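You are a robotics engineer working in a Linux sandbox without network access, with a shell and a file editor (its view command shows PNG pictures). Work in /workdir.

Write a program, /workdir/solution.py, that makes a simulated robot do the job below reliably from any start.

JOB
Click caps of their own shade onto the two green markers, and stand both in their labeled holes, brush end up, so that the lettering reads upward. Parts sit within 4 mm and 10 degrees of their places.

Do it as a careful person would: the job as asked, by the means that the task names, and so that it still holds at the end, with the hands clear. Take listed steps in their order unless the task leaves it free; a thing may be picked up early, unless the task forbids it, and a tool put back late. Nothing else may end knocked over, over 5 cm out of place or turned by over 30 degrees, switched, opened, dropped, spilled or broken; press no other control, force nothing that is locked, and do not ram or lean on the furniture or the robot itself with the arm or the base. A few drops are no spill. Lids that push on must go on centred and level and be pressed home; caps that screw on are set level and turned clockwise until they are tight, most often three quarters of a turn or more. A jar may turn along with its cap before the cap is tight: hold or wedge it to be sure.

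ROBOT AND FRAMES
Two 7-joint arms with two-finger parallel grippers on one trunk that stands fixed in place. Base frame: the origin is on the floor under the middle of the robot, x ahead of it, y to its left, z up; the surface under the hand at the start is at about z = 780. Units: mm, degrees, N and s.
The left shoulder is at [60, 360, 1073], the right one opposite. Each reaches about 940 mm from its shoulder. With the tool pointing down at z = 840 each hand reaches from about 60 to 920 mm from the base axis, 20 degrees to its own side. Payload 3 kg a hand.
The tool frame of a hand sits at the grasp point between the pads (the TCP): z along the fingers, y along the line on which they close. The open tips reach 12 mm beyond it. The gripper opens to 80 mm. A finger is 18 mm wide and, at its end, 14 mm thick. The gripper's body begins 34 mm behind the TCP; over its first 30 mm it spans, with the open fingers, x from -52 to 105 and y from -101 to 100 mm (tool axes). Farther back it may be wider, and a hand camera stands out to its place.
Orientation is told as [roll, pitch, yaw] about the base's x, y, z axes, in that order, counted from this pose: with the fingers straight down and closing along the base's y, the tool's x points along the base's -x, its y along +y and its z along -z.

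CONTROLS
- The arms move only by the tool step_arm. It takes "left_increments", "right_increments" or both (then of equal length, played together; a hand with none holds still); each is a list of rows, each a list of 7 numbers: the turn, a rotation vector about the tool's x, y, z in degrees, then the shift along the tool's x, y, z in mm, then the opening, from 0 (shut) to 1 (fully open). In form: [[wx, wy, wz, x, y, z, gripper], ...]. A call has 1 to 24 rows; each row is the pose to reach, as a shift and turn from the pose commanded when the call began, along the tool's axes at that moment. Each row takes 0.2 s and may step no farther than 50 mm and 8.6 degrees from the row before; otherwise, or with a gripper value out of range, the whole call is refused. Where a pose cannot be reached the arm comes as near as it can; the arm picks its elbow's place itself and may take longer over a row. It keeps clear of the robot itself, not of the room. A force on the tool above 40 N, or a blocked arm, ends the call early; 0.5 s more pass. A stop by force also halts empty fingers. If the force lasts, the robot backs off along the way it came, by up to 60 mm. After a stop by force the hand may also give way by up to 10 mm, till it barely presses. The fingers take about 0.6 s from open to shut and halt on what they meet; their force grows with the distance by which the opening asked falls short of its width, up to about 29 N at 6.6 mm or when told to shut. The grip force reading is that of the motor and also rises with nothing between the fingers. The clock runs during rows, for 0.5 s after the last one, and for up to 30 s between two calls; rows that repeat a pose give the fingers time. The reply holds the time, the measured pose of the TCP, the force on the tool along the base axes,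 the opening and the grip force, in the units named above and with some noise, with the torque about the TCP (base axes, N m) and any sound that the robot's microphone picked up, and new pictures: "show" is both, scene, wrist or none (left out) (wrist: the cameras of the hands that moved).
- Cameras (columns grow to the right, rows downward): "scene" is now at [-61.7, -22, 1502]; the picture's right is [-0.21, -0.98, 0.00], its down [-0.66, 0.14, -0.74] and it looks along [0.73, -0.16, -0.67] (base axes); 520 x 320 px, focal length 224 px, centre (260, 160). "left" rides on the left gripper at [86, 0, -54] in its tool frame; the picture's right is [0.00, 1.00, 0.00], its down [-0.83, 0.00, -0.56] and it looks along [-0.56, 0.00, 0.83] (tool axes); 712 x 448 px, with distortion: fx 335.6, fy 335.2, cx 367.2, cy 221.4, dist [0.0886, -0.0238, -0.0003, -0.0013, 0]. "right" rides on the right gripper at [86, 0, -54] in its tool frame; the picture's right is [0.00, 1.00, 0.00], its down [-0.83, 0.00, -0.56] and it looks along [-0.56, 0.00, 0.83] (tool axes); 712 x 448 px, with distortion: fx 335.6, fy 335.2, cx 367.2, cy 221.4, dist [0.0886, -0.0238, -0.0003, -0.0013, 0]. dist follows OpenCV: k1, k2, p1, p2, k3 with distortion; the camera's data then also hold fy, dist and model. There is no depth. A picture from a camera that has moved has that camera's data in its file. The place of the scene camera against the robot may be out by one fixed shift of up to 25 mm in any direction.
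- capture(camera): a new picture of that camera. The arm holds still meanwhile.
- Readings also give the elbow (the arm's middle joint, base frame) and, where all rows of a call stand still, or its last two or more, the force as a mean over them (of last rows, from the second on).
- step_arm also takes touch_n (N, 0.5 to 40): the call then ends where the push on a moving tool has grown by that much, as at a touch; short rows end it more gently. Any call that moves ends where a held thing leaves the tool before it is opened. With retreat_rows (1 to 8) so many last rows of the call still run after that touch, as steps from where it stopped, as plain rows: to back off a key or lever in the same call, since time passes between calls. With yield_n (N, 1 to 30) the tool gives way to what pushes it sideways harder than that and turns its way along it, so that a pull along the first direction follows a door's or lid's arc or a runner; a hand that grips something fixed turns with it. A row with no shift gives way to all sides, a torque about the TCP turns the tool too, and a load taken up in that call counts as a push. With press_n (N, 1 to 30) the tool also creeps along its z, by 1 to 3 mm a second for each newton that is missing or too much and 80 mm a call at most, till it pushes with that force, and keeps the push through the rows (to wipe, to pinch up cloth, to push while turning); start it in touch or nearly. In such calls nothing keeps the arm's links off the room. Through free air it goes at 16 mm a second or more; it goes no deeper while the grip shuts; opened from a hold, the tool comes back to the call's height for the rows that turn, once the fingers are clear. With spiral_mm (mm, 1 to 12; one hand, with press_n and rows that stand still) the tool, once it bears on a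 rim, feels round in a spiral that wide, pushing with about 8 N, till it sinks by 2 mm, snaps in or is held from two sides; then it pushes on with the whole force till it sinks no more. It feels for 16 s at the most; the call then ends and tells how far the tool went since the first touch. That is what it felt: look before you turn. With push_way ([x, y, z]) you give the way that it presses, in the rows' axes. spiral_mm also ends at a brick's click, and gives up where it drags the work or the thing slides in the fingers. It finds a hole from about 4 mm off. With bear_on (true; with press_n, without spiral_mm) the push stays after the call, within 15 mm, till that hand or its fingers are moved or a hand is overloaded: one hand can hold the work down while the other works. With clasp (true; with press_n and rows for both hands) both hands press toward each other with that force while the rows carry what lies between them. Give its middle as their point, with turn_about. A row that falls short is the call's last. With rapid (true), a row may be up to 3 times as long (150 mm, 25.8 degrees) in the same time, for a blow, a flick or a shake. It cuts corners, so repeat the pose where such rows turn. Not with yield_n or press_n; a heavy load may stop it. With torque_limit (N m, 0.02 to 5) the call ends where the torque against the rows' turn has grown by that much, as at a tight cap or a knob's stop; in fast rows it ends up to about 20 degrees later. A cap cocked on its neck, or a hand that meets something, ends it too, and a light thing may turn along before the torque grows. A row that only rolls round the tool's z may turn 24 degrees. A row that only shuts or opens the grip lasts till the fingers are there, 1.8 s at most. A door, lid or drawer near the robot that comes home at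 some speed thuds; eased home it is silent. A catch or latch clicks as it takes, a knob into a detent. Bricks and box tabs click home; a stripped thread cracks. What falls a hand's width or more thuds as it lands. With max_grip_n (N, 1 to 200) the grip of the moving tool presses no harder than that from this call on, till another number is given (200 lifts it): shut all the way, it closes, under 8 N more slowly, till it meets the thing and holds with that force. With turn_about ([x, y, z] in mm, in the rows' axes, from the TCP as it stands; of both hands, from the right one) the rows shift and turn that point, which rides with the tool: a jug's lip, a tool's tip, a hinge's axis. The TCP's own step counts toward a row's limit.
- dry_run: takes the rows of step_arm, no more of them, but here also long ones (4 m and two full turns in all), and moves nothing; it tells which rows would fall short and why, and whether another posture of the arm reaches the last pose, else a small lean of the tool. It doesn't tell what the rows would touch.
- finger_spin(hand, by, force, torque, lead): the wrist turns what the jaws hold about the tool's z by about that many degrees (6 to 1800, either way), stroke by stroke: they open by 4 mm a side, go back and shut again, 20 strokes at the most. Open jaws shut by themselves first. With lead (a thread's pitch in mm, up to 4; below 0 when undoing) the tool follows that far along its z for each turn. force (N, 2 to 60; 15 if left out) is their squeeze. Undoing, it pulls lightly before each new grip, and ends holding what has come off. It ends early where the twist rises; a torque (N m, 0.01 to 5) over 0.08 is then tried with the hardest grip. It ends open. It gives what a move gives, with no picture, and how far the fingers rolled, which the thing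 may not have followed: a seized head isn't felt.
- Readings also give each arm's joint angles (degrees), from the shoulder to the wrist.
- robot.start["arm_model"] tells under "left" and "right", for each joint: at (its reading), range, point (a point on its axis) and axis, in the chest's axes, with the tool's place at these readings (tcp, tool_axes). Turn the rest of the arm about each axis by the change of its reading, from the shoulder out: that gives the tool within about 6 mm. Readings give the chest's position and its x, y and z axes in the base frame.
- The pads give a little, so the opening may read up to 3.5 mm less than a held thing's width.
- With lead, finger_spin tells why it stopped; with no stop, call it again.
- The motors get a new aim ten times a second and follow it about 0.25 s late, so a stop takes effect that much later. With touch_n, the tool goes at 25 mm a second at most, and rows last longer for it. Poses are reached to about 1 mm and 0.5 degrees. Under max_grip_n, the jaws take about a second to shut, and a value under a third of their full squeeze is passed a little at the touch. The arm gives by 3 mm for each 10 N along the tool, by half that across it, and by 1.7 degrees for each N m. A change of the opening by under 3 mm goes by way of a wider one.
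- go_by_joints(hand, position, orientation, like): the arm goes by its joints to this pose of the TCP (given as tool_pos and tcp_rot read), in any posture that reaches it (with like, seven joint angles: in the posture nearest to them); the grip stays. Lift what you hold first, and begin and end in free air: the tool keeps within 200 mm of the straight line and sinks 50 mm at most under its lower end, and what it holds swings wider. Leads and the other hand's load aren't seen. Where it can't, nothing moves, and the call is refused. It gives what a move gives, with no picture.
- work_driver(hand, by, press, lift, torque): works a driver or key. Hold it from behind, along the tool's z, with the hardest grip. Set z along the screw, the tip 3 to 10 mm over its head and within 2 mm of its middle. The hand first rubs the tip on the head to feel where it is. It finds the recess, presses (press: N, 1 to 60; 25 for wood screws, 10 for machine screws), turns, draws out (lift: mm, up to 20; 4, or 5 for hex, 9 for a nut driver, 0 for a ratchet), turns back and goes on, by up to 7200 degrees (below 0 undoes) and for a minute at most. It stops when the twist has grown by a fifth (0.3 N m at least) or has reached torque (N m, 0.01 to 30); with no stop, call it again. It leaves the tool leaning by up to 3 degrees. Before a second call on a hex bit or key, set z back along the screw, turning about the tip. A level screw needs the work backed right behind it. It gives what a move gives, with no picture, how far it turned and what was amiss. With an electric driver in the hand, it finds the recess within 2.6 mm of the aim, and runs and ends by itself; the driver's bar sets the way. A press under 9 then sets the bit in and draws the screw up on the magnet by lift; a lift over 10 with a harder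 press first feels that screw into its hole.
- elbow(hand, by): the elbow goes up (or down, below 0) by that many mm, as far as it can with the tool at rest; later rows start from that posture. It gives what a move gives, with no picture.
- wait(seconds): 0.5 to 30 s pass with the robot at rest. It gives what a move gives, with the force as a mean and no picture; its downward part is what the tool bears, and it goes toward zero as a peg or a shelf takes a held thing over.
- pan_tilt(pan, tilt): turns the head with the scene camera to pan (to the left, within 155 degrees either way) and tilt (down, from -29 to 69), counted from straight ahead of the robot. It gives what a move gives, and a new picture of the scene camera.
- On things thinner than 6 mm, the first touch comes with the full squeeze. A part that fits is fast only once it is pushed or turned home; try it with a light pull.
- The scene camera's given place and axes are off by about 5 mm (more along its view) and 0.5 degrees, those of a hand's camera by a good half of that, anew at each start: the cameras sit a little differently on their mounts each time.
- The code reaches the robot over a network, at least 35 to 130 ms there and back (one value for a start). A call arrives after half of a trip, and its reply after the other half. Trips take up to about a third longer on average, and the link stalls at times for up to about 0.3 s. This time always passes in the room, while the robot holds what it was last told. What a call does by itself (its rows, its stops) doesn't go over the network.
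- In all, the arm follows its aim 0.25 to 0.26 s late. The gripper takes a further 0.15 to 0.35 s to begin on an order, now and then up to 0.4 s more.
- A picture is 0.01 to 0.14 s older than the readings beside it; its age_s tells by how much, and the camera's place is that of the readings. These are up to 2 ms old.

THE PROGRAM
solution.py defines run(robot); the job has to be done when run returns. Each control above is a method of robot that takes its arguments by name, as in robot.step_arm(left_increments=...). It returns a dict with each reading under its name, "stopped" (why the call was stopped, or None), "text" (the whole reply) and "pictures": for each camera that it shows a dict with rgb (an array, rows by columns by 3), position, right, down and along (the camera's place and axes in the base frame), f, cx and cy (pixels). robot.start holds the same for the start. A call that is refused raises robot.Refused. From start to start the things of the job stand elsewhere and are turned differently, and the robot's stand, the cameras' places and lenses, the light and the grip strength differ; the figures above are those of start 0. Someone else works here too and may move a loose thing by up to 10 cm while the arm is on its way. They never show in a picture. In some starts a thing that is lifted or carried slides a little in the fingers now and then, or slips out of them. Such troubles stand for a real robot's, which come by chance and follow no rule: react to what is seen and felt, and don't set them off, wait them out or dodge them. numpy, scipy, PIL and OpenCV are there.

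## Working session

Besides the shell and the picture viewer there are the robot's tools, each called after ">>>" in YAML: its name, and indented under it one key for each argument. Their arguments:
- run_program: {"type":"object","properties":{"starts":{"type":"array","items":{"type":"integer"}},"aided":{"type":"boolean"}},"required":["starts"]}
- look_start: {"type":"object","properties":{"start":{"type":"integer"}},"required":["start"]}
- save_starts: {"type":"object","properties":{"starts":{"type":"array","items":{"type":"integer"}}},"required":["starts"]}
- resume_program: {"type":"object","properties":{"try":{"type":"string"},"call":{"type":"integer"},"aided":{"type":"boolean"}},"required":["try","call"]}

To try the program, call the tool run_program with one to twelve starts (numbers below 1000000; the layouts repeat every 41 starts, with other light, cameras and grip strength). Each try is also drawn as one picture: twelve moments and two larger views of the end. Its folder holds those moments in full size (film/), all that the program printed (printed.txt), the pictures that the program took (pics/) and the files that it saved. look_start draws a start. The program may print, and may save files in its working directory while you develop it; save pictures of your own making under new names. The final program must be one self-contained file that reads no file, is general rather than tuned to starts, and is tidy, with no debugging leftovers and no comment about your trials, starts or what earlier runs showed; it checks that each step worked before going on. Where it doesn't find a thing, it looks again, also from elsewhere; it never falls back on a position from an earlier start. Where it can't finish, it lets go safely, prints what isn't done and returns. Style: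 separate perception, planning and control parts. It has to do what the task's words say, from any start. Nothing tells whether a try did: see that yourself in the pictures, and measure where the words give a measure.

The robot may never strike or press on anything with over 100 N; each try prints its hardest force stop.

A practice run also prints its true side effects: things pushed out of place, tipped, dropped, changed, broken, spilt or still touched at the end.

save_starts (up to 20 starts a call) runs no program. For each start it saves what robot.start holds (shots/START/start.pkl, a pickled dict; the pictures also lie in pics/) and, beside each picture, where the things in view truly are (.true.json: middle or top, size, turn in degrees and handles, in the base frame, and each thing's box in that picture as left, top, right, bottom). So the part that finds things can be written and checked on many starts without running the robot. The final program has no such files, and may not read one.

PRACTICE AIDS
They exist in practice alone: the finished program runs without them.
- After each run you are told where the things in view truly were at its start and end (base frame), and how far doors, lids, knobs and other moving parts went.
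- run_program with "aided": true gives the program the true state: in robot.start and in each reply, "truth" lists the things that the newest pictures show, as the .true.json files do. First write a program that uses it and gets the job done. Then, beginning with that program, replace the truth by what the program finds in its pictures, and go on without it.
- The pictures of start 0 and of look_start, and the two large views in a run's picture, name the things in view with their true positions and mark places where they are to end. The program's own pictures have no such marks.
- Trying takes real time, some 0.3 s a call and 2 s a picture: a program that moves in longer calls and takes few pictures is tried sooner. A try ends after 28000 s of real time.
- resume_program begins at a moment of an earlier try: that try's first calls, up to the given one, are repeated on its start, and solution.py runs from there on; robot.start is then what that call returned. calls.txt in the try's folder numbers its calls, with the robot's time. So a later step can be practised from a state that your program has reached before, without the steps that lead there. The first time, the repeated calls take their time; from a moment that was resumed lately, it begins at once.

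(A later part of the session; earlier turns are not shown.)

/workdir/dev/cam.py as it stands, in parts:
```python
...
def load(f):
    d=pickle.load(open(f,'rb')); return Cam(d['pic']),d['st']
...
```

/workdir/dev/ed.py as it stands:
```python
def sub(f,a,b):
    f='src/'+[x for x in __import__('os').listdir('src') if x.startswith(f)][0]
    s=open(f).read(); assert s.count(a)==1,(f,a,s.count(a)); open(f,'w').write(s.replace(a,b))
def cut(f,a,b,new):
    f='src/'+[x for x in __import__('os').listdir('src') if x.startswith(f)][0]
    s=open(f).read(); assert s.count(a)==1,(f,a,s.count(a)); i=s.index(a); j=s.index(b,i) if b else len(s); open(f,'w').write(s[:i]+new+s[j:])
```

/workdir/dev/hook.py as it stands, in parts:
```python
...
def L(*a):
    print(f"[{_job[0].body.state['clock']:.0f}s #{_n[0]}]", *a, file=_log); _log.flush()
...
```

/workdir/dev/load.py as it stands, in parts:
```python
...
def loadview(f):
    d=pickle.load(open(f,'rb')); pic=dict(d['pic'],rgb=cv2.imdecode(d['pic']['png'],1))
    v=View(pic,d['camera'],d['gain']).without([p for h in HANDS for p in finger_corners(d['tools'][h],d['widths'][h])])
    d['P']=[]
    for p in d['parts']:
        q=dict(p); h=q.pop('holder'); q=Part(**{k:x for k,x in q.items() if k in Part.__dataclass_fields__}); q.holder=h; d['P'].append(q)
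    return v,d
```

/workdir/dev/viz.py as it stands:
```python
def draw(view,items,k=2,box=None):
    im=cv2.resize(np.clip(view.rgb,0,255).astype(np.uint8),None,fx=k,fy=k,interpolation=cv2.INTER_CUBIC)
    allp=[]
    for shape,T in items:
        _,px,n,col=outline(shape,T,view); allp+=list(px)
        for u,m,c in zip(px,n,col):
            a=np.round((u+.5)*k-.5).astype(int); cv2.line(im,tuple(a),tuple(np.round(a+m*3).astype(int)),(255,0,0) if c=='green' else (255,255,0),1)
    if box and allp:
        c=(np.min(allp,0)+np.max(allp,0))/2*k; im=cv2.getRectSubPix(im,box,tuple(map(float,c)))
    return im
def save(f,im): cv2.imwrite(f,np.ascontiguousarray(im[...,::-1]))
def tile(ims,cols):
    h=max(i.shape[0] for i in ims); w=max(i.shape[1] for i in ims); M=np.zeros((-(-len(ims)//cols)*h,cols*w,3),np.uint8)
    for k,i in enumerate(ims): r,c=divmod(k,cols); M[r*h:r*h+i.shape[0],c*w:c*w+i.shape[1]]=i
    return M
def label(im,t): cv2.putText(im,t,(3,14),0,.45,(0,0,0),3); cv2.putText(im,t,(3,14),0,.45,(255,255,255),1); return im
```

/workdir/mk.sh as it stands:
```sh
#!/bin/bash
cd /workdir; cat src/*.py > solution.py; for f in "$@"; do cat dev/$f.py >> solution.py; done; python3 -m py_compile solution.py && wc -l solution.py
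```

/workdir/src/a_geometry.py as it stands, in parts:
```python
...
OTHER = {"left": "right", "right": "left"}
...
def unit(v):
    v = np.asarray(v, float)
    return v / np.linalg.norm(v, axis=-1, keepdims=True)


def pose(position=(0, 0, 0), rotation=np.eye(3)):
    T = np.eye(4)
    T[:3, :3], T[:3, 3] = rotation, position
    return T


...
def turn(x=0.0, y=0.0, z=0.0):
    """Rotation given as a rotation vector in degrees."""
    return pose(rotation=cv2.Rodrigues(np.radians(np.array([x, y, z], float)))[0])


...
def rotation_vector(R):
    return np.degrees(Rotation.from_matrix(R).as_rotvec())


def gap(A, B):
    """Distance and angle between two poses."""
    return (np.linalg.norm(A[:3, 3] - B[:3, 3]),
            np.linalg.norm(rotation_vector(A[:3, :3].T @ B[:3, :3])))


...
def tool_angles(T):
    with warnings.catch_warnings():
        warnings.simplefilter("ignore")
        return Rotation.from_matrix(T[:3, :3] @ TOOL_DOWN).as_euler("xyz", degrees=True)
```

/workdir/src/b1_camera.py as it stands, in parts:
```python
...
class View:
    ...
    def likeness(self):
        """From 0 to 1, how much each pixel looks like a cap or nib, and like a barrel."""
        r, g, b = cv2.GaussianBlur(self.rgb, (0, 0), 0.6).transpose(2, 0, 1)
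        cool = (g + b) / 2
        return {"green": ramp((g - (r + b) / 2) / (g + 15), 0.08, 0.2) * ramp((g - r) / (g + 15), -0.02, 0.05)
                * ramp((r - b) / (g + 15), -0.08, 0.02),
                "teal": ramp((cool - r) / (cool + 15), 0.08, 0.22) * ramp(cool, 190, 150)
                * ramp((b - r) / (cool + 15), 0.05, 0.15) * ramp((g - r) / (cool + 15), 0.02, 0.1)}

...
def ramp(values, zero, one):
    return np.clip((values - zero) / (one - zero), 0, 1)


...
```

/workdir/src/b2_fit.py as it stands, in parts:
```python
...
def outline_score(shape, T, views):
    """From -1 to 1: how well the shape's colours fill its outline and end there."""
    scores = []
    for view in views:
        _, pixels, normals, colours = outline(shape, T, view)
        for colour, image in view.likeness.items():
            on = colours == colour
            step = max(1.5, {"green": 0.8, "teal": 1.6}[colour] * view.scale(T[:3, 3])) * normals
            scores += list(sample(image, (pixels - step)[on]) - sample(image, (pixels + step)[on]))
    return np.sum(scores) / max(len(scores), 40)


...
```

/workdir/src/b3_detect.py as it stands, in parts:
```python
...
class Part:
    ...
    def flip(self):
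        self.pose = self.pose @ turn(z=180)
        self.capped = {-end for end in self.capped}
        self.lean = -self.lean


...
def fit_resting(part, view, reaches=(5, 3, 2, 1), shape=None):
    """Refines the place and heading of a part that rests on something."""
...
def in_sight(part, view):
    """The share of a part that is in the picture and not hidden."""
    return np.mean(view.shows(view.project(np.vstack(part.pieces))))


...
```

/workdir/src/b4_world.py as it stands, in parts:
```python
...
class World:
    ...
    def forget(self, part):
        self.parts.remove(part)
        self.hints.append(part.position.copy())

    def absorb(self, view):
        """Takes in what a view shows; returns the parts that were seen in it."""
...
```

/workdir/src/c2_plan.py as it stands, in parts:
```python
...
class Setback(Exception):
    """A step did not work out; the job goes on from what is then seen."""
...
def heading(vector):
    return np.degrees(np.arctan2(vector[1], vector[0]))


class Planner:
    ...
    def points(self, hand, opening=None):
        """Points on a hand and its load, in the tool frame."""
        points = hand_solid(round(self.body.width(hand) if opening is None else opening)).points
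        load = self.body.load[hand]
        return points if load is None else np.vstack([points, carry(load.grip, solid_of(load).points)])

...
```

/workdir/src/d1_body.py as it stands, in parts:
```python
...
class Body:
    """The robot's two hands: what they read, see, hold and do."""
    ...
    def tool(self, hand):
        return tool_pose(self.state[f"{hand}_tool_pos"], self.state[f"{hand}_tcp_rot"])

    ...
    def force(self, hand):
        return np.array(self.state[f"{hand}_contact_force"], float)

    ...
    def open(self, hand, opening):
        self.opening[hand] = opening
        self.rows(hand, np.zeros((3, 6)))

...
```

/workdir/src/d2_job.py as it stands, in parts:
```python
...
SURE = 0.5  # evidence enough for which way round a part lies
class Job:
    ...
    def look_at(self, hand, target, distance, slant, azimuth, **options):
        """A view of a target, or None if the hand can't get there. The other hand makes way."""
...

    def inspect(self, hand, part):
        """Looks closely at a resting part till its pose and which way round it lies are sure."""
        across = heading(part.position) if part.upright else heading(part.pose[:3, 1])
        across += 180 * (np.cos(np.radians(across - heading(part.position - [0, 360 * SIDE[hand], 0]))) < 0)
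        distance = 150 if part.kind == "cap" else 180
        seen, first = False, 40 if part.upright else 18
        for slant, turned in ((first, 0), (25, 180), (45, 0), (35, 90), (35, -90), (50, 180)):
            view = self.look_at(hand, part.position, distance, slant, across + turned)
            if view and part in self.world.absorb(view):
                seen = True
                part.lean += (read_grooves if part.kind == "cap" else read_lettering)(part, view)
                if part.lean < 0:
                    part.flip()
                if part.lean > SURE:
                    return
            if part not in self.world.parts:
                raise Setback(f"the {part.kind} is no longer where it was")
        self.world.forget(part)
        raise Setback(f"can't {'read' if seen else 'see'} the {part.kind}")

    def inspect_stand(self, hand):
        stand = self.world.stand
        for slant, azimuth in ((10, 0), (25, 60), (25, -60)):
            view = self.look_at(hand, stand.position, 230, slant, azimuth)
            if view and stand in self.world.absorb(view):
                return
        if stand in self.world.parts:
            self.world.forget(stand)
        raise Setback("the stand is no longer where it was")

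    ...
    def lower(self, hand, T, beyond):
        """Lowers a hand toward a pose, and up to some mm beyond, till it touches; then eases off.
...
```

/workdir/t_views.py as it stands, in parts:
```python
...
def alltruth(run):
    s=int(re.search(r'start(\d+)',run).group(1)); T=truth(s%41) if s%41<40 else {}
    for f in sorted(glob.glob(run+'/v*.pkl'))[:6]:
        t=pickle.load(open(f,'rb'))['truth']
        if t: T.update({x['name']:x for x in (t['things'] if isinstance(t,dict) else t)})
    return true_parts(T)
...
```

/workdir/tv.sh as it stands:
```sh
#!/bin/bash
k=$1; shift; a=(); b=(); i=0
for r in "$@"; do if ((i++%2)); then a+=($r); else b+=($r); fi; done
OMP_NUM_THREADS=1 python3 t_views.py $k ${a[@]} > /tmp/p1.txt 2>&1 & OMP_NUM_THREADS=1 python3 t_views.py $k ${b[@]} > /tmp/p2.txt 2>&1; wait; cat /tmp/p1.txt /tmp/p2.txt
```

```bash
cd /workdir && ./tv.sh inspect,hover runs/012_start* | grep -v ' $' | python3 -c "
import sys,re
for l in sys.stdin:
    h,*_=l.split(' ',2); head=l[:17]; items=l[17:].strip().split(' | ')
    keep=[i for i in items if 'FALSE' in i or 'MISS' in i or '!' in i or re.search(r' x(1\.[7-9]|[2-9])',i)]
    print(head,' | '.join(keep))"
```

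```text
_start2 015_righ  lM 3.2 1° s0.61 x1.8 l1.44
_start2 020_righ  lM 2.6 0° s0.58 x1.8 l1.52
_start2 024_righ  lM 2.6 0° s0.78 x2.1 l1.17
_start2 028_righ  lC 0.4 1° s0.85 x2.2 l0.79 p0.54
_start2 032_righ  lC 0.5 0° s0.85 x2.2 l0.84 p0.55 | MISS(lM x1.3 s0.34)
_start2 036_righ  lC 0.3 1° s0.68 x2.0 l0.73 p0.55
_start2 040_righ  lC 1.2 1° s0.91 x2.2 l0.75 p0.56 | dC 0.8 0° s0.83 x2.1 l0.38 p0.34
_start2 044_righ  lC 0.5 0° s0.96 x2.3 l0.80 p0.56 | dC 1.0 0° s0.81 x2.7 l0.00 p0.34
_start2 048_righ  dS 1.4 0° s0.92 x2.0 | dC 1.1 0° s0.96 x2.1 l0.72 p0.32 | lC 0.9 0° s0.81 x2.3 l0.84 p0.55
_start2 053_righ  dC 0.9 0° s0.99 x2.2 l0.78 p0.32 | lC 1.6 1° s0.85 x2.0 l0.87 p0.55 | MISS(lC x1.3 s0.91)
_start2 058_righ  dS 0.3 0° s0.97 x2.6 | dC 1.1 0° s0.97 x2.3 l0.00 p0.31 | lC 0.3 0° s0.94 x2.2 l0.79 p0.55
_start2 062_righ  dS 0.8 0° s0.96 x1.8 | lC 1.0 0° s0.96 x2.4 l0.74 p0.55 | dC 0.9 0° s0.95 x2.1 l0.03 p0.37
start31 015_righ  lM 2.9 0° s0.57 x1.9 l1.45
start31 020_righ  lM 2.6 1° s0.58 x1.9 l1.13
start31 024_righ  lM 2.6 0° s0.68 x2.1 l1.85
start31 028_righ  lC 0.3 0° s0.94 x2.2 l0.83 p0.56
start31 032_righ  dC 0.7 0° s0.98 x2.4 l0.83 p0.33 | lC 0.7 0° s0.95 x2.3 l0.86 p0.56 | MISS(lM x1.3 s0.27)
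start31 036_righ  lC 0.5 0° s0.89 x2.2 l0.78 p0.56 | MISS(dC x1.7 s0.99)
_start7 015_righ  lM 2.9 0° s0.64 x1.8 l1.34
_start7 020_righ  lM 2.7 0° s0.63 x1.8 l1.38
_start7 024_righ  lM 2.8 1° s0.80 x2.0 l1.76
_start7 028_righ  lC 0.4 1° s0.66 x2.3 l1.65 p0.54
_start7 033_righ  dM 1.9 0° s0.65 x2.2 l1.60 | lC 0.5 1° s0.71 x2.2 l0.85 p0.55 | MISS(lM x1.3 s0.25)
_start7 037_righ  lC 2.2 0° s0.97 x1.8 l0.88 p0.57 | FALSE(cap light [706.  23. 798.] up1 c[] s0.76 x2.4) | MISS(lC x2.1 s0.58)
_start7 042_left  dM 1.5 0° s0.68 x1.9 l1.63 | MISS(lC x1.8 s0.78)
_start7 046_left  dM 1.7 1° s0.64 x1.9 l1.80 | MISS(lC x1.8 s0.60)
_start7 050_left  lC 1.6 0° s0.96 x2.0 l1.79 p0.56
_start7 054_left  dC 0.7 0° s0.99 x2.3 l0.84 p0.33
_start7 059_left  dC 0.7 0° s0.99 x2.3 l0.00 p0.38
_start7 063_left  dM 1.5 0° s0.78 x2.0 l1.50 | dC 0.5 0° s0.93 x2.1 l0.77 p0.36 | lC 0.3 2° s0.87 x1.7 l0.90 p0.58
_start7 067_left  lC 1.1 0° s0.96 x2.2 l0.81 p0.56
_start7 072_left  lC 0.8 0° s0.84 x2.3 l0.77 p0.56
_start7 076_left  lC 1.5 0° s0.97 x2.1 l0.88 p0.57 | MISS(lC x1.7 s0.42)
start16 015_righ  lM 2.9 0° s0.66 x1.8 l1.50
start16 019_righ  lM 2.8 0° s0.76 x1.9 l1.28
start16 023_righ  lM 2.9 1° s0.83 x2.0 l1.71
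start16 027_righ  lC 0.4 1° s0.89 x2.2 l1.70 p0.55
start16 032_righ  dM 1.8 1° s0.81 x2.2 l1.40 | lC 0.3 0° s0.90 x2.3 l0.86 p0.56
start16 036_righ  lC 0.5 1° s0.75 x2.0 l0.84 p0.57 | MISS(dC x1.4 s0.99)
start16 041_righ  dC 0.6 0° s1.00 x2.3 l0.84 p0.33
start16 046_righ  dC 0.9 0° s0.98 x2.2 l0.00 p0.32
start16 050_righ  dC 1.0 0° s0.96 x2.0 l0.87 p0.36
start16 058_left  lC 0.9 1° s0.92 x2.2 l0.85 p0.56
start16 063_left  lC 0.8 1° s0.98 x2.3 l0.80 p0.58
start16 067_left  lC 1.1 0° s0.94 x2.0 l0.87 p0.58 | MISS(lC x2.1 s0.73)
start25 015_righ  lM 2.7 0° s0.58 x1.8 l1.49
start25 020_righ  lM 2.7 1° s0.54 x1.8 l1.39
start25 024_righ  lM 2.6 1° s0.69 x2.1 l1.84
start25 029_left  dM 1.7 0° s0.87 x1.9 l1.61 | lC 0.7 0° s0.98 x2.2 l0.81 p0.57 | dC 0.7 0° s0.96 x2.2 l0.79 p0.34
start25 034_left  dC 0.5 0° s1.00 x2.7 l0.00 p0.36 | lC 0.6 0° s0.97 x2.2 l0.86 p0.56
start25 039_left  lC 0.7 0° s0.93 x2.2 l0.86 p0.57
start25 043_left  lC 0.6 0° s0.98 x2.2 l0.86 p0.58 | MISS(lC x2.4 s0.97)
start25 047_left  lC 1.0 0° s0.93 x2.3 l0.84 p0.57
start25 051_left  lC 0.7 0° s0.97 x2.0 l0.76 p0.57 | MISS(lC x1.9 s0.96)
start25 055_left  dM 1.6 1° s0.68 x1.9 l1.12 | lC 1.0 0° s0.98 x1.8 l0.86 p0.56 | lC 0.3 0° s0.92 x2.1 l0.80 p0.56
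start25 059_left  dM 2.1 0° s0.55 x1.9 l1.63 | lC 0.9 1° s0.97 x2.1 l0.87 p0.58 | MISS(lM x1.1 s0.26) | MISS(lC x1.5 s0.93)
start25 063_left  lC 0.7 0° s0.92 x1.9 l0.88 p0.56 | lC 0.6 0° s0.88 x2.6 l1.71 p0.57
start25 067_left  dC 1.0 0° s0.99 x2.2 l0.89 p0.32 | lC 1.1 0° s0.99 x1.9 l0.93 p0.56
start25 072_left  dC 0.5 0° s0.99 x2.2 l0.00 p0.36 | lC 0.6 0° s0.98 x2.2 l0.85 p0.58
start25 076_left  dM 1.6 1° s0.79 x2.0 l1.35 | dC 0.7 0° s0.93 x2.2 l0.49 p0.36 | lC 1.1 0° s0.78 x1.7 l1.44 p0.54
start36 015_righ  lM 2.6 0° s0.62 x1.9 l1.73
start36 020_righ  lM 2.6 0° s0.56 x1.9 l1.73
start36 024_righ  lM 2.6 0° s0.74 x2.2 l0.66
start36 028_righ  dM 2.4 0° s0.80 x2.0 l0.00 | lC 1.1 1° s0.95 x2.3 l0.82 p0.56 | MISS(lC x1.7 s0.86)
start36 032_righ  lC 0.9 0° s0.94 x2.2 l0.84 p0.56 | MISS(lM x1.3 s0.28) | MISS(dC x2.1 s1.00)
start36 036_righ  lC 1.3 1° s0.93 x1.9 l1.39 p0.57 | lC 1.5 0° s0.88 x2.2 l0.80 p0.56 | MISS(dC x1.6 s0.99)
start36 041_righ  dC 0.8 0° s0.96 x2.3 l0.91 p0.32 | MISS(lC x1.5 s0.95)
start36 046_righ  dC 0.6 0° s0.98 x2.2 l0.00 p0.31
start36 050_righ  dC 0.7 0° s0.93 x2.1 l0.79 p0.37
```

```bash
cd /workdir && cat > t_crop2.py <<'EOF'
exec(open('t_views.py').read().split("if __name__")[0])
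ims=[]
for a in sys.argv[2:]:
    run,tag,sh=a.split(':'); run=glob.glob(f'runs/{run}')[0] if '_' in run else f'runs/012_start{run}'
    f=glob.glob(f'{run}/v{tag}*.pkl')[0]; v,d=loadview(f)
    ts=[fit_resting(p,v) for p in alltruth(run) if p.kind[0]==sh[1].lower() and p.shade[0]==sh[0] and in_sight(p,v)>0.5]
    t=min(ts,key=lambda p:p.score)
    k=1.6 if t.kind=='marker' else 2.2; k*=1.6/t.sharpness
    v2=copy.copy(v); v2.rgb=np.dstack([v.hidden*120,v.likeness['green']*255,v.likeness['teal']*255])
    ims+=[label(draw(v,[(t.shape,t.pose)],k,(330,240)),a+f' {t.score:.2f}'),draw(v2,[(t.shape,t.pose)],k,(330,240))]
save(sys.argv[1],tile(ims,4))
EOF
OMP_NUM_THREADS=1 python3 t_crop2.py v/c.png 7:037:lC 7:028:lC 7:076:lC 2:036:lC 25:020:lM 31:032:lM 2:006:lM 25:059:dM
```

```text
(no output)
```

View /workdir/v/c.png

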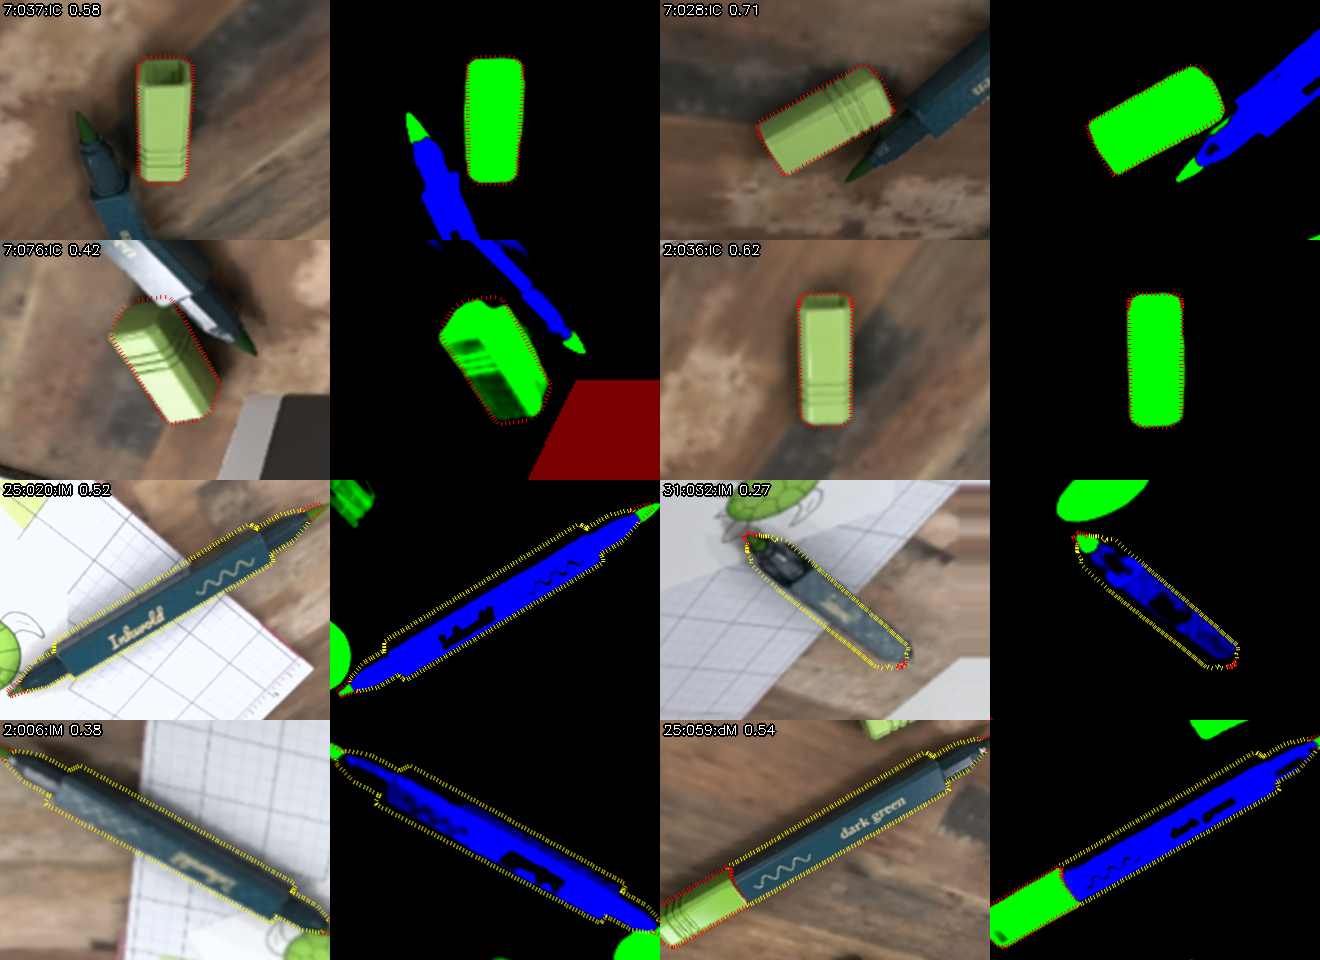

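```bash
cd /workdir && cat > /tmp/e.py <<'EOF'
exec(open('dev/ed.py').read())
sub('b2','{"green": 0.8, "teal": 1.6}','{"green": 1.1, "teal": 2.2}')
sub('b1','''"teal": ramp((cool - r) / (cool + 15), 0.08, 0.22) * ramp(cool, 190, 150)
                * ramp((b - r) / (cool + 15), 0.05, 0.15) * ramp((g - r) / (cool + 15), 0.02, 0.1)}''','''"teal": ramp(cool, 190, 150) * np.minimum(ramp((b - r) / (cool + 15), 0.04, 0.14),
                                                          ramp((g - r) / (cool + 15), 0.02, 0.12))}''')
cut('d2','    def inspect(','    def inspect_stand(','''    def inspect(self, hand, part):
        """Looks closely at a resting part till its pose and which way round it lies are sure."""
        distance = 150 if part.kind == "cap" else 180
        for slant, turned in ((18, 0), (25, 180), (18, 0), (45, 0), (35, 90), (35, -90), (50, 180)):
            was, outward = part.pose, part.position - self.plan.arms[hand].points[0]
            faces = [(was @ turn(x=roll))[:3, 1] for roll in range(0, 360, 90)]
            face = max(faces, key=lambda normal: normal[:2] @ unit(outward[:2]) - 2 * abs(normal[2]))
            view = self.look_at(hand, part.position, distance, 33 if part.upright else slant, heading(face) + turned)
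            if view and part in self.world.absorb(view):
                agrees = gap(was, part.pose)[0] < 7 and was[:3, 0] @ part.pose[:3, 0] > 0.9
                part.lean += (read_grooves if part.kind == "cap" else read_lettering)(part, view)
                if part.lean < 0:
                    part.flip()
                if agrees and part.lean > SURE:
                    return
            if part not in self.world.parts:
                raise Setback(f"the {part.kind} is no longer where it was")
        self.world.forget(part)
        raise Setback(f"can't make out the {part.kind}")

''')
EOF
python3 /tmp/e.py; ./tv.sh survey,inspect,hover,calib runs/012_start* > /tmp/all.txt; grep -o 'FALSE([^)]*)\|MISS([^)]*)\|[^|]*![A-Z]*' /tmp/all.txt | tr '\n' ' '; python3 - <<'EOF'
import re,numpy as np
t=open('/tmp/all.txt').read()
for k in ('dM','lM','dC','lC'):
    m=np.array(re.findall(k+r' ([\d.]+) (\d+)° s([\d.]+)',t),float); print(k,len(m),np.percentile(m[:,0],[50,100]),m[:,1].max(),np.percentile(m[:,2],[0,10,50]))
EOF
./mk.sh hook
```

```text
MISS(lC x1.3 s0.91) MISS(lC x1.1 s0.94) MISS(dC x1.7 s1.00) FALSE(cap light [706.  23. 798.] up1 c[] s0.87 x2.4) MISS(lC x2.1 s0.78) MISS(lC x1.8 s0.87) MISS(lC x1.7 s0.52) MISS(lC x1.5 s0.71) MISS(dC x1.4 s0.99) MISS(lC x2.1 s0.82) MISS(lC x2.4 s1.00) MISS(lC x1.9 s0.99) MISS(lM x1.1 s0.36) MISS(lC x1.5 s0.96) MISS(lC x1.7 s0.89) MISS(dC x2.1 s1.00) MISS(dC x1.6 s1.00) MISS(lC x1.5 s0.97) dM 21 [1.8 2.6] 1.0 [0.69 0.74 0.88]
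lM 32 [2.9 7.2] 2.0 [0.6   0.652 0.81 ]
dC 34 [0.85 1.9 ] 0.0 [0.84 0.91 0.99]
lC 74 [0.9 2.3] 5.0 [0.64  0.859 0.98 ]
1701 solution.py
```

>>> run_program:
  starts: [1,3,16]
  aided: true

```text
start 1: the program ran to its end; ended at 365 s after 206 calls; force stops 1, the hardest at 40 N; side effects: none; picture: runs/013_start1/film.png
truly, at the start (base frame, mm): light green marker middle [586.0, -204.0, 790.0], turned 166.0 degrees; dark green marker middle [663.0, 141.0, 786.0], turned -123.0 degrees; light green brush tip cap middle [640.0, 70.0, 787.0], turned 54.0 degrees; light green fine tip cap middle [749.0, 174.0, 787.0], turned 57.0 degrees; dark green brush tip cap middle [536.0, 152.0, 797.0], turned -87.0 degrees; wooden marker stand middle [560.0, 262.0, 803.0], turned -90.0 degrees; spray button middle [580.0, 525.0, 892.0], slid to -0.0 (shut 0.0, open 6.0); stamp scrubber middle [575.0, 390.0, 786.0], turned -88.0 degrees; grid paper pad middle [592.0, -114.0, 782.0], turned -83.0 degrees; square punch lever middle [804.0, -350.0, 833.0], turned to -0.0 degrees (shut 0.0, open 20.0); turtle card strip middle [582.0, -82.0, 784.0]; white card panel middle [598.0, -345.0, 780.0]; dark green fine tip cap middle [598.0, 182.0, 787.0], turned 57.0 degrees; stamp cleaner spray middle [580.0, 525.0, 830.0], turned -90.0 degrees; turtle stamp case lid middle [839.0, -129.0, 794.0], turned to -0.0 degrees (shut 0.0, open 178.0); square punch middle [805.0, -350.0, 803.0], turned -90.0 degrees
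truly, at the end (base frame, mm): light green marker middle [586.0, -204.0, 790.0], turned 166.0 degrees; dark green marker middle [436.0, 72.0, 786.0], turned -90.0 degrees; light green brush tip cap middle [640.0, 70.0, 787.0], turned 54.0 degrees; dark green brush tip cap middle [420.0, 141.0, 797.0], turned -90.0 degrees; spray button middle [580.0, 525.0, 892.0], slid to -0.0 (shut 0.0, open 6.0); stamp cleaner spray middle [580.0, 525.0, 830.0], turned -90.0 degrees; stamp scrubber middle [575.0, 390.0, 786.0], turned -88.0 degrees; green card strip middle [590.0, -460.0, 780.0]; white card panel middle [598.0, -345.0, 780.0]; wooden marker stand middle [560.0, 262.0, 803.0], turned -90.0 degrees; star stamp middle [695.0, 455.0, 789.0], turned -70.0 degrees; flower stamp middle [700.0, 375.0, 789.0], turned -100.0 degrees; dotted embossing plate middle [575.0, -625.0, 783.0], turned -88.0 degrees; thanks stamp middle [695.0, 285.0, 789.0], turned -82.0 degrees; gift box lid middle [575.0, 690.0, 816.0], turned -84.0 degrees; gift box middle [575.0, 690.0, 800.0], turned -84.0 degrees
truly, parts that move: spray button slides from 0 (shut) to 6 (open) mm: -0 at the start, -0 to -0 on the way, -0 at the end; square punch lever turns from 0 (shut) to 20 (open) degrees: -0 at the start, -0 to -0 on the way, -0 at the end; turtle stamp case lid turns from 0 (shut) to 178 (open) degrees: -0 at the start, -0 to -0 on the way, -0 at the end
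Setback: the cap did not click on
Setback: the cap did not click on
Setback: the cap did not click on
Setback: the cap and the marker need a new grip
Setback: the cap did not click on
Setback: the cap did not click on
Setback: the cap did not click on
Setback: the cap and the marker need a new grip
Not done: the dark green marker does not stand capped in its hole.
Not done: the light green marker does not stand capped in its hole.

start 3: the program ran to its end; ended at 391 s after 221 calls; force stops 0; side effects: none; picture: runs/013_start3/film.png
truly, at the start (base frame, mm): light green marker middle [518.0, -229.0, 790.0], turned 140.0 degrees; dark green marker middle [668.0, 89.0, 786.0], turned -124.0 degrees; light green brush tip cap middle [690.0, -9.0, 787.0], turned 28.0 degrees; light green fine tip cap middle [739.0, 128.0, 787.0], turned 39.0 degrees; dark green brush tip cap middle [541.0, 103.0, 797.0], turned -88.0 degrees; wooden marker stand middle [560.0, 212.0, 803.0], turned -90.0 degrees; spray button middle [580.0, 475.0, 892.0], slid to -0.0 (shut 0.0, open 6.0); stamp scrubber middle [575.0, 340.0, 786.0], turned -88.0 degrees; thanks stamp middle [695.0, 235.0, 789.0], turned -82.0 degrees; dark green fine tip cap middle [604.0, 132.0, 787.0], turned 56.0 degrees; flower stamp middle [700.0, 325.0, 789.0], turned -100.0 degrees; grid paper pad middle [564.0, -152.0, 782.0], turned -110.0 degrees; turtle card strip middle [570.0, -119.0, 784.0]; stamp cleaner spray middle [580.0, 475.0, 830.0], turned -90.0 degrees; star stamp middle [695.0, 405.0, 789.0], turned -70.0 degrees; black ink pad lid middle [815.0, 205.0, 794.0], turned -86.0 degrees
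truly, at the end (base frame, mm): light green marker middle [518.0, -229.0, 790.0], turned 140.0 degrees; dark green marker middle [438.0, 22.0, 786.0], turned -90.0 degrees; light green brush tip cap middle [690.0, -9.0, 787.0], turned 28.0 degrees; light green fine tip cap middle [739.0, 128.0, 787.0], turned 39.0 degrees; dark green brush tip cap middle [419.0, 93.0, 797.0], turned -90.0 degrees; stamp cleaner spray middle [580.0, 475.0, 830.0], turned -90.0 degrees; stamp scrubber middle [575.0, 340.0, 786.0], turned -88.0 degrees; white card panel middle [598.0, -395.0, 780.0]; green card strip middle [590.0, -510.0, 780.0]; wooden marker stand middle [560.0, 212.0, 803.0], turned -90.0 degrees; gift box lid middle [575.0, 640.0, 816.0], turned -84.0 degrees; star stamp middle [695.0, 405.0, 789.0], turned -70.0 degrees; gift box middle [575.0, 640.0, 800.0], turned -84.0 degrees; flower stamp middle [700.0, 325.0, 789.0], turned -100.0 degrees; dotted embossing plate middle [575.0, -675.0, 783.0], turned -88.0 degrees; grid paper pad middle [564.0, -152.0, 782.0], turned -110.0 degrees
truly, parts that move: spray button slides from 0 (shut) to 6 (open) mm: -0 at the start, -0 to -0 on the way, -0 at the end; turtle stamp case lid turns from 0 (shut) to 178 (open) degrees: -0 at the start, -0 to -0 on the way, -0 at the end; square punch lever turns from 0 (shut) to 20 (open) degrees: -0 at the start, -0 to -0 on the way, -0 at the end; square punch ram slides from 0 (shut) to 8 (open) mm: -0 at the start, -0 to -0 on the way, -0 at the end
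Setback: the cap did not click on
Setback: the cap did not click on
Setback: the cap did not click on
Setback: the cap and the marker need a new grip
Setback: the cap did not click on
Setback: the cap did not click on
Setback: the cap did not click on
Setback: the cap and the marker need a new grip
Not done: the dark green marker does not stand capped in its hole.
Not done: the light green marker does not stand capped in its hole.

start 16: the program ran to its end; ended at 565 s after 317 calls; force stops 0; side effects: none; picture: runs/013_start16/film.png
truly, at the start (base frame, mm): light green marker middle [574.0, -242.0, 790.0], turned 142.0 degrees; dark green marker middle [707.0, 54.0, 786.0], turned -113.0 degrees; light green brush tip cap middle [738.0, -15.0, 787.0], turned 30.0 degrees; light green fine tip cap middle [766.0, 107.0, 787.0], turned 69.0 degrees; dark green brush tip cap middle [580.0, 44.0, 797.0], turned -78.0 degrees; spray button middle [630.0, 425.0, 892.0], slid to -0.0 (shut 0.0, open 6.0); wooden marker stand middle [610.0, 162.0, 803.0], turned -90.0 degrees; grid paper pad middle [617.0, -163.0, 782.0], turned -108.0 degrees; turtle card strip middle [622.0, -129.0, 784.0]; stamp scrubber middle [625.0, 290.0, 786.0], turned -88.0 degrees; stamp cleaner spray middle [630.0, 425.0, 830.0], turned -90.0 degrees; dark green fine tip cap middle [636.0, 84.0, 787.0], turned 67.0 degrees; thanks stamp middle [745.0, 185.0, 789.0], turned -82.0 degrees; flower stamp middle [750.0, 275.0, 789.0], turned -100.0 degrees; star stamp middle [745.0, 355.0, 789.0], turned -70.0 degrees; white card panel middle [648.0, -445.0, 780.0]
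truly, at the end (base frame, mm): light green marker middle [449.0, -30.0, 786.0], turned -90.0 degrees; dark green marker middle [489.0, 39.0, 787.0], turned -90.0 degrees; light green brush tip cap middle [738.0, -15.0, 787.0], turned 30.0 degrees; light green fine tip cap middle [470.0, 113.0, 787.0], turned -90.0 degrees; dark green brush tip cap middle [535.0, 39.0, 787.0], turned 21.0 degrees; stamp cleaner spray middle [630.0, 425.0, 830.0], turned -90.0 degrees; white card panel middle [648.0, -445.0, 780.0]; gift box lid middle [625.0, 590.0, 816.0], turned -84.0 degrees; stamp scrubber middle [625.0, 290.0, 786.0], turned -88.0 degrees; green card strip middle [640.0, -560.0, 780.0]; gift box middle [625.0, 590.0, 800.0], turned -84.0 degrees; star stamp middle [745.0, 355.0, 789.0], turned -70.0 degrees; wooden marker stand middle [610.0, 162.0, 803.0], turned -90.0 degrees; flower stamp middle [750.0, 275.0, 789.0], turned -100.0 degrees; grid paper pad middle [617.0, -163.0, 782.0], turned -108.0 degrees; square punch ram middle [828.0, -450.0, 814.0], slid to -0.0 (shut 0.0, open 8.0)
truly, parts that move: spray button slides from 0 (shut) to 6 (open) mm: -0 at the start, -0 to -0 on the way, -0 at the end; square punch lever turns from 0 (shut) to 20 (open) degrees: -0 at the start, -0 to -0 on the way, -0 at the end; turtle stamp case lid turns from 0 (shut) to 178 (open) degrees: -0 at the start, -0 to -0 on the way, -0 at the end; stamp press lid turns from 0 (shut) to 178 (open) degrees: -0 at the start, -0 to -0 on the way, -0 at the end; square punch ram slides from 0 (shut) to 8 (open) mm: -0 at the start, -0 to -0 on the way, -0 at the end
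Setback: the cap did not click on
Setback: the cap did not click on
Setback: the cap did not click on
Setback: the cap did not click on
Setback: the cap and the marker need a new grip
Setback: the cap did not click on
Setback: the cap did not click on
Setback: the cap did not click on
Not done: the dark green marker does not stand capped in its hole.
Not done: the light green marker does not stand capped in its hole.
```

```bash
cd /workdir && grep -v absorb runs/013_start1/log.txt | cut -c1-330 | head -40
```

```text
[19s #6] pick left <dark marker [650.3 149.7 787.5] h147 up0.00 c[1] s0.91 l0.00>
[30s #10]   inspected <dark marker [650.1 148.9 787.5] h-33 up0.00 c[-1] s0.95 l1.13>
[44s #17]      step_arm left [665.5, 138.8, 799.8] F [0.6, 0.1, 0.5] w 31.9 None []
[47s #18]      step_arm left [665.6, 138.7, 792.4] F [-0.2, 0.6, 0.4] w 31.9 stopped in row 12 (left hand): the force on the tool changed by as much as was asked; the commanded pose now lies on the row's line, as far along as the tool got []
[51s #21]   picked <dark marker [650.6 150.6 863.3] h-33 up0.00 c[-1] s0.95 l1.13 grip[18.   0.   6.5] a180.0 b0.0> 12.5
[51s #21] pick right <dark cap [535.9 151.7 797.5] h78 up-1.00 c[] s0.80 l0.00>
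[58s #26]   inspected <dark cap [536.2 151.7 797.5] h0 up-1.00 c[] s0.91 l0.64>
[73s #34]      step_arm right [534.5, 152.3, 812.5] F [0.1, -1.4, 0.1] w 32.3 None []
[76s #35]      step_arm right [536.7, 152.5, 808.4] F [-0.6, 0.2, -0.2] w 32.3 None []
[78s #37]   picked <dark cap [536.1 151.3 870.7] h90 up-1.00 c[] s0.98 l0.64 grip[0.  0.  9.5] a90.0 b0.0> 13.2
[78s #37] click left
[94s #48]    fit_held <dark marker [450.2  -0.2 997.3] h-69 up1.00 c[-1] s0.95 l1.13 grip[18.   0.   6.5] a180.0 b0.0> -> <dark marker [450.2  -0.2 997.3] h-69 up1.00 c[-1] s0.67 l1.13 grip[20.1 -0.   6.4] a-179.6 b0.0>
[94s #48]    fit_held <dark cap [ 404.7   -1.7 1121.1] h90 up-1.00 c[] s0.98 l0.64 grip[0.  0.  9.5] a90.0 b0.0> -> <dark cap [ 404.7   -1.7 1121.1] h90 up-1.00 c[] s1.00 l0.64 grip[ 1.8 -0.2  9. ] a96.5 b-0.0>
[94s #48]   measured <dark marker [450.1  -0.2 995.1] h60 up1.00 c[-1] s0.95 l1.13 grip[20.1 -0.   6.4] a-179.6 b0.0> <dark cap [ 404.9   -3.5 1121.6] h90 up-0.99 c[] s0.98 l0.64 grip[ 1.8 -0.2  9. ] a96.5 b-0.0>
[101s #51]      step_arm right [450.6, 1.7, 1071.1] F [0.5, -1.3, 0.5] w 13.2 None []
[105s #52]      step_arm right [450.7, 4.0, 1066.7] F [-0.9, -4.0, 7.3] w 13.2 None []
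[108s #53]      step_arm right [450.2, 3.8, 1064.4] F [-0.7, -0.4, 3.1] w 13.2 stopped in row 13 (right hand): the force on the tool changed by as much as was asked; the commanded pose now lies on the row's line, as far along as the tool got []
[111s #55] !! SETBACK in click the cap did not click on
[111s #55] click left
[122s #64]    fit_held <dark marker [450.1   0.1 994.7] h33 up1.00 c[-1] s0.95 l1.13 grip[20.1 -0.   6.4] a-179.6 b0.0> -> <dark marker [450.1   0.1 994.7] h33 up1.00 c[-1] s0.69 l1.13 grip[19.   0.2  7.2] a-179.6 b0.0>
[122s #64]    fit_held <dark cap [ 407.8    1.8 1118.2] h-127 up-1.00 c[] s0.98 l0.64 grip[ 1.8 -0.2  9. ] a96.5 b-0.0> -> <dark cap [ 407.8    1.8 1118.2] h-127 up-1.00 c[] s1.00 l0.64 grip[ 1.8 -0.1  9. ] a96.5 b0.0>
[122s #64]   measured <dark marker [450.3  -0.6 995.9] h41 up1.00 c[-1] s0.95 l1.13 grip[19.   0.2  7.2] a-179.6 b0.0> <dark cap [ 407.8    1.8 1118.2] h-125 up-1.00 c[] s0.98 l0.64 grip[ 1.8 -0.1  9. ] a96.5 b0.0>
[131s #69]      step_arm right [450.5, 2.3, 1071.8] F [-0.4, -1.7, 0.1] w 13.2 stopped in row 14 (right hand): the force on the tool changed by as much as was asked; the commanded pose now lies on the row's line, as far along as the tool got []
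[133s #71] !! SETBACK in click the cap did not click on
[133s #71] click left
[137s #77]    fit_held <dark marker [450.1  -0.2 995.8] h41 up1.00 c[-1] s0.95 l1.13 grip[19.   0.2  7.2] a-179.6 b0.0> -> <dark marker [450.1  -0.2 995.8] h41 up1.00 c[-1] s0.68 l1.13 grip[19.6  0.2  6.8] a-179.5 b0.1>
[137s #77]    fit_held <dark cap [ 404.3    3.1 1118.3] h69 up-1.00 c[] s0.98 l0.64 grip[ 1.8 -0.1  9. ] a96.5 b0.0> -> <dark cap [ 404.3    3.1 1118.3] h69 up-1.00 c[] s1.00 l0.64 grip[ 2.  -0.1  8.9] a96.8 b0.0>
[137s #77]   measured <dark marker [450.1   0.1 995.1] h45 up1.00 c[-1] s0.95 l1.13 grip[19.6  0.2  6.8] a-179.5 b0.1> <dark cap [ 404.3    2.9 1118.5] h81 up-1.00 c[] s0.98 l0.64 grip[ 2.  -0.1  8.9] a96.8 b0.0>
[144s #80]      step_arm right [450.3, 2.8, 1070.2] F [-0.4, -0.7, 0.5] w 13.2 None []
[148s #81]      step_arm right [450.6, 3.6, 1068.1] F [0.7, -1.5, 2.2] w 13.2 stopped in row 15 (right hand): the force on the tool changed by as much as was asked; the commanded pose now lies on the row's line, as far along as the tool got []
[150s #83] !! SETBACK in click the cap did not click on
[150s #83] click left
[150s #83] lay_down right
[169s #91]      step_arm right [416.8, 142.3, 812.2] F [-0.1, 0.3, -0.1] w 13.2 None []
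[171s #92]      step_arm right [417.3, 142.3, 809.1] F [0.1, 0.2, -0.2] w 13.2 stopped in row 6 (right hand): the force on the tool changed by as much as was asked; the commanded pose now lies on the row's line, as far along as the tool got []
[174s #95] lay_down left
[187s #102]      step_arm left [440.3, 70.1, 799.2] F [-1.1, -0.7, 0.2] w 12.4 None []
[190s #103]      step_arm left [440.0, 71.4, 793.3] F [-0.2, 0.1, 0.0] w 12.4 stopped in row 10 (left hand): the force on the tool changed by as much as was asked; the commanded pose now lies on the row's line, as far along as the tool got []
[194s #106] !! SETBACK in click the cap and the marker need a new grip
[194s #106] pick left <dark marker [420.2  72.  786.8] h0 up0.00 c[-1] s0.95 l1.13>
```

```bash
cd /workdir && cat >> dev/hook.py <<'EOF'
_slide = Body.slide
VERBOSE = [False]
def slide(self, hand, goal, step=30.0, **o):
    r = _slide(self, hand, goal, step, **o); T = self.tool(hand)
    if VERBOSE[0] or o: L("      slide", hand, "err", (T - goal)[:3, 3], rotation_vector(T[:3, :3] @ goal[:3, :3].T), "other", self.tool(OTHER[hand])[:3, 3], self.force(OTHER[hand]))
    return r
Body.slide = slide
EOF
OMP_NUM_THREADS=1 python3 - <<'EOF'
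exec(open('dev/load.py').read())
for f in sorted(glob.glob('runs/013_start1/v0[4-7]*measure*.pkl')):
    v,d=loadview(f); t=d['truth']; t=t['things'] if isinstance(t,dict) else t
    print(f[-28:],d['tools']['left'][:3,3],tool_angles(d['tools']['left']),d['tools']['right'][:3,3],tool_angles(d['tools']['right']))
    for x in t:
        if 'dark green' in x['name']: print('    ',{k:x[k] for k in('name','centre','tilt','yaw') if k in x})
EOF
sed -n 38,56p runs/013_start1/calls.txt | tr '\n' ';'; grep -n "force\|refused" runs/013_start1/log.txt | grep -v "as much as" | cut -c1-400
```

```text
/v044_left_measure_loads.pkl [ 450.3    6.3 1015.2] [-21.6 -89.8 -68.4] [ 495.3    1.1 1128.6] [-0.1  0.  89.9]
     {'name': 'dark green marker', 'centre': [450.0, 0.0, 1012.0], 'tilt': 0, 'yaw': 180.0}
     {'name': 'dark green brush tip cap', 'centre': [495.0, 2.0, 1118.0], 'tilt': 0, 'yaw': 180.0}
     {'name': 'dark green fine tip cap', 'centre': [450.0, 0.0, 935.0], 'tilt': 180, 'yaw': 0.0}
v045_right_measure_loads.pkl [ 450.3    6.3 1015.2] [-21.6 -89.8 -68.4] [ 495.3    1.1 1128.6] [-0.1  0.  89.9]
     {'name': 'dark green marker', 'centre': [450.0, 0.0, 1012.0], 'tilt': 0, 'yaw': 180.0}
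     {'name': 'dark green brush tip cap', 'centre': [495.0, 2.0, 1118.0], 'tilt': 0, 'yaw': 180.0}
     {'name': 'dark green fine tip cap', 'centre': [450.0, 0.0, 935.0], 'tilt': 180, 'yaw': 0.0}
/v047_left_measure_loads.pkl [ 450.2    6.2 1015.3] [-21.3 -89.8 -68.7] [ 404.7   -1.7 1130.6] [ 0.  -0.1 90.3]
     {'name': 'dark green marker', 'centre': [450.0, 0.0, 1012.0], 'tilt': 0, 'yaw': 180.0}
     {'name': 'dark green brush tip cap', 'centre': [405.0, -1.0, 1120.0], 'tilt': 0, 'yaw': -180.0}
     {'name': 'dark green fine tip cap', 'centre': [450.0, 0.0, 935.0], 'tilt': 180, 'yaw': 0.0}
v048_right_measure_loads.pkl [ 450.2    6.2 1015.3] [-21.3 -89.8 -68.7] [ 404.7   -1.7 1130.6] [ 0.  -0.1 90.3]
     {'name': 'dark green marker', 'centre': [450.0, 0.0, 1012.0], 'tilt': 0, 'yaw': 180.0}
     {'name': 'dark green brush tip cap', 'centre': [405.0, -1.0, 1120.0], 'tilt': 0, 'yaw': -180.0}
     {'name': 'dark green fine tip cap', 'centre': [450.0, 0.0, 935.0], 'tilt': 180, 'yaw': 0.0}
/v060_left_measure_loads.pkl [ 449.9    6.5 1014.5] [-49.2 -89.7 -40.8] [ 493.3    5.6 1126.7] [-0.2  6.2 89.9]
     {'name': 'dark green marker', 'centre': [450.0, 0.0, 1011.0], 'tilt': 0, 'yaw': 180.0}
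     {'name': 'dark green brush tip cap', 'centre': [493.0, 6.0, 1116.0], 'tilt': 6, 'yaw': 180.0}
     {'name': 'dark green fine tip cap', 'centre': [450.0, 0.0, 934.0], 'tilt': 180, 'yaw': 0.0}
v061_right_measure_loads.pkl [ 449.9    6.5 1014.5] [-49.2 -89.7 -40.8] [ 493.3    5.6 1126.7] [-0.2  6.2 89.9]
     {'name': 'dark green marker', 'centre': [450.0, 0.0, 1011.0], 'tilt': 0, 'yaw': 180.0}
     {'name': 'dark green brush tip cap', 'centre': [493.0, 6.0, 1116.0], 'tilt': 6, 'yaw': 180.0}
     {'name': 'dark green fine tip cap', 'centre': [450.0, 0.0, 934.0], 'tilt': 180, 'yaw': 0.0}
/v063_left_measure_loads.pkl [ 450.2    6.5 1014.9] [-49.3 -89.7 -40.7] [ 407.7    4.6 1126.9] [ 0.1  6.6 89.9]
     {'name': 'dark green marker', 'centre': [450.0, 0.0, 1011.0], 'tilt': 0, 'yaw': 180.0}
     {'name': 'dark green brush tip cap', 'centre': [408.0, 5.0, 1116.0], 'tilt': 7, 'yaw': 180.0}
     {'name': 'dark green fine tip cap', 'centre': [450.0, 0.0, 935.0], 'tilt': 180, 'yaw': 0.0}
v064_right_measure_loads.pkl [ 450.2    6.5 1014.9] [-49.3 -89.7 -40.7] [ 407.7    4.6 1126.9] [ 0.1  6.6 89.9]
     {'name': 'dark green marker', 'centre': [450.0, 0.0, 1011.0], 'tilt': 0, 'yaw': 180.0}
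     {'name': 'dark green brush tip cap', 'centre': [408.0, 5.0, 1116.0], 'tilt': 7, 'yaw': 180.0}
     {'name': 'dark green fine tip cap', 'centre': [450.0, 0.0, 935.0], 'tilt': 180, 'yaw': 0.0}
/v073_left_measure_loads.pkl [ 450.3    7.  1014.8] [-49.  -89.7 -41. ] [ 496.2    6.3 1128.2] [ 0.   6.6 89.9]
     {'name': 'dark green marker', 'centre': [450.0, 0.0, 1011.0], 'tilt': 0, 'yaw': 180.0}
     {'name': 'dark green brush tip cap', 'centre': [496.0, 6.0, 1117.0], 'tilt': 7, 'yaw': 180.0}
     {'name': 'dark green fine tip cap', 'centre': [450.0, 1.0, 934.0], 'tilt': 180, 'yaw': 0.0}
v074_right_measure_loads.pkl [ 450.3    7.  1014.8] [-49.  -89.7 -41. ] [ 496.2    6.3 1128.2] [ 0.   6.6 89.9]
     {'name': 'dark green marker', 'centre': [450.0, 0.0, 1011.0], 'tilt': 0, 'yaw': 180.0}
     {'name': 'dark green brush tip cap', 'centre': [496.0, 6.0, 1117.0], 'tilt': 7, 'yaw': 180.0}
     {'name': 'dark green fine tip cap', 'centre': [450.0, 1.0, 934.0], 'tilt': 180, 'yaw': 0.0}
/v076_left_measure_loads.pkl [ 450.     6.9 1014.8] [-49.  -89.7 -40.9] [ 404.2    5.9 1127.1] [-0.1  6.2 89.9]
     {'name': 'dark green marker', 'centre': [450.0, 0.0, 1011.0], 'tilt': 0, 'yaw': 180.0}
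     {'name': 'dark green brush tip cap', 'centre': [405.0, 6.0, 1116.0], 'tilt': 6, 'yaw': 180.0}
     {'name': 'dark green fine tip cap', 'centre': [450.0, 0.0, 934.0], 'tilt': 180, 'yaw': 0.0}
v077_right_measure_loads.pkl [ 450.     6.9 1014.8] [-49.  -89.7 -40.9] [ 404.2    5.9 1127.1] [-0.1  6.2 89.9]
     {'name': 'dark green marker', 'centre': [450.0, 0.0, 1011.0], 'tilt': 0, 'yaw': 180.0}
     {'name': 'dark green brush tip cap', 'centre': [404.0, 6.0, 1116.0], 'tilt': 6, 'yaw': 180.0}
     {'name': 'dark green fine tip cap', 'centre': [450.0, 0.0, 934.0], 'tilt': 180, 'yaw': 0.0}
38 80.3 s step_arm;39 83.5 s go_by_joints;40 86.2 s go_by_joints;41 88.7 s go_by_joints;42 91.1 s go_by_joints;43 92.5 s step_arm;44 92.6 s capture;45 92.8 s capture;46 94.4 s step_arm;47 94.5 s capture;48 94.7 s capture;49 96.7 s step_arm;50 97.7 s step_arm;51 101.0 s step_arm;52 105.0 s step_arm;53 108.1 s step_arm;54 109.3 s step_arm;55 110.9 s step_arm;56 114.6 s go_by_joints;50:[216s #117]      step_arm left [439.8, 71.4, 792.4] F [0.0, 0.7, 0.6] w 32.4 stopped in row 13 (left hand): the force on the tool passed its limit at 40 N (the readings are from after the stop); the commanded pose is now the measured one []
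```

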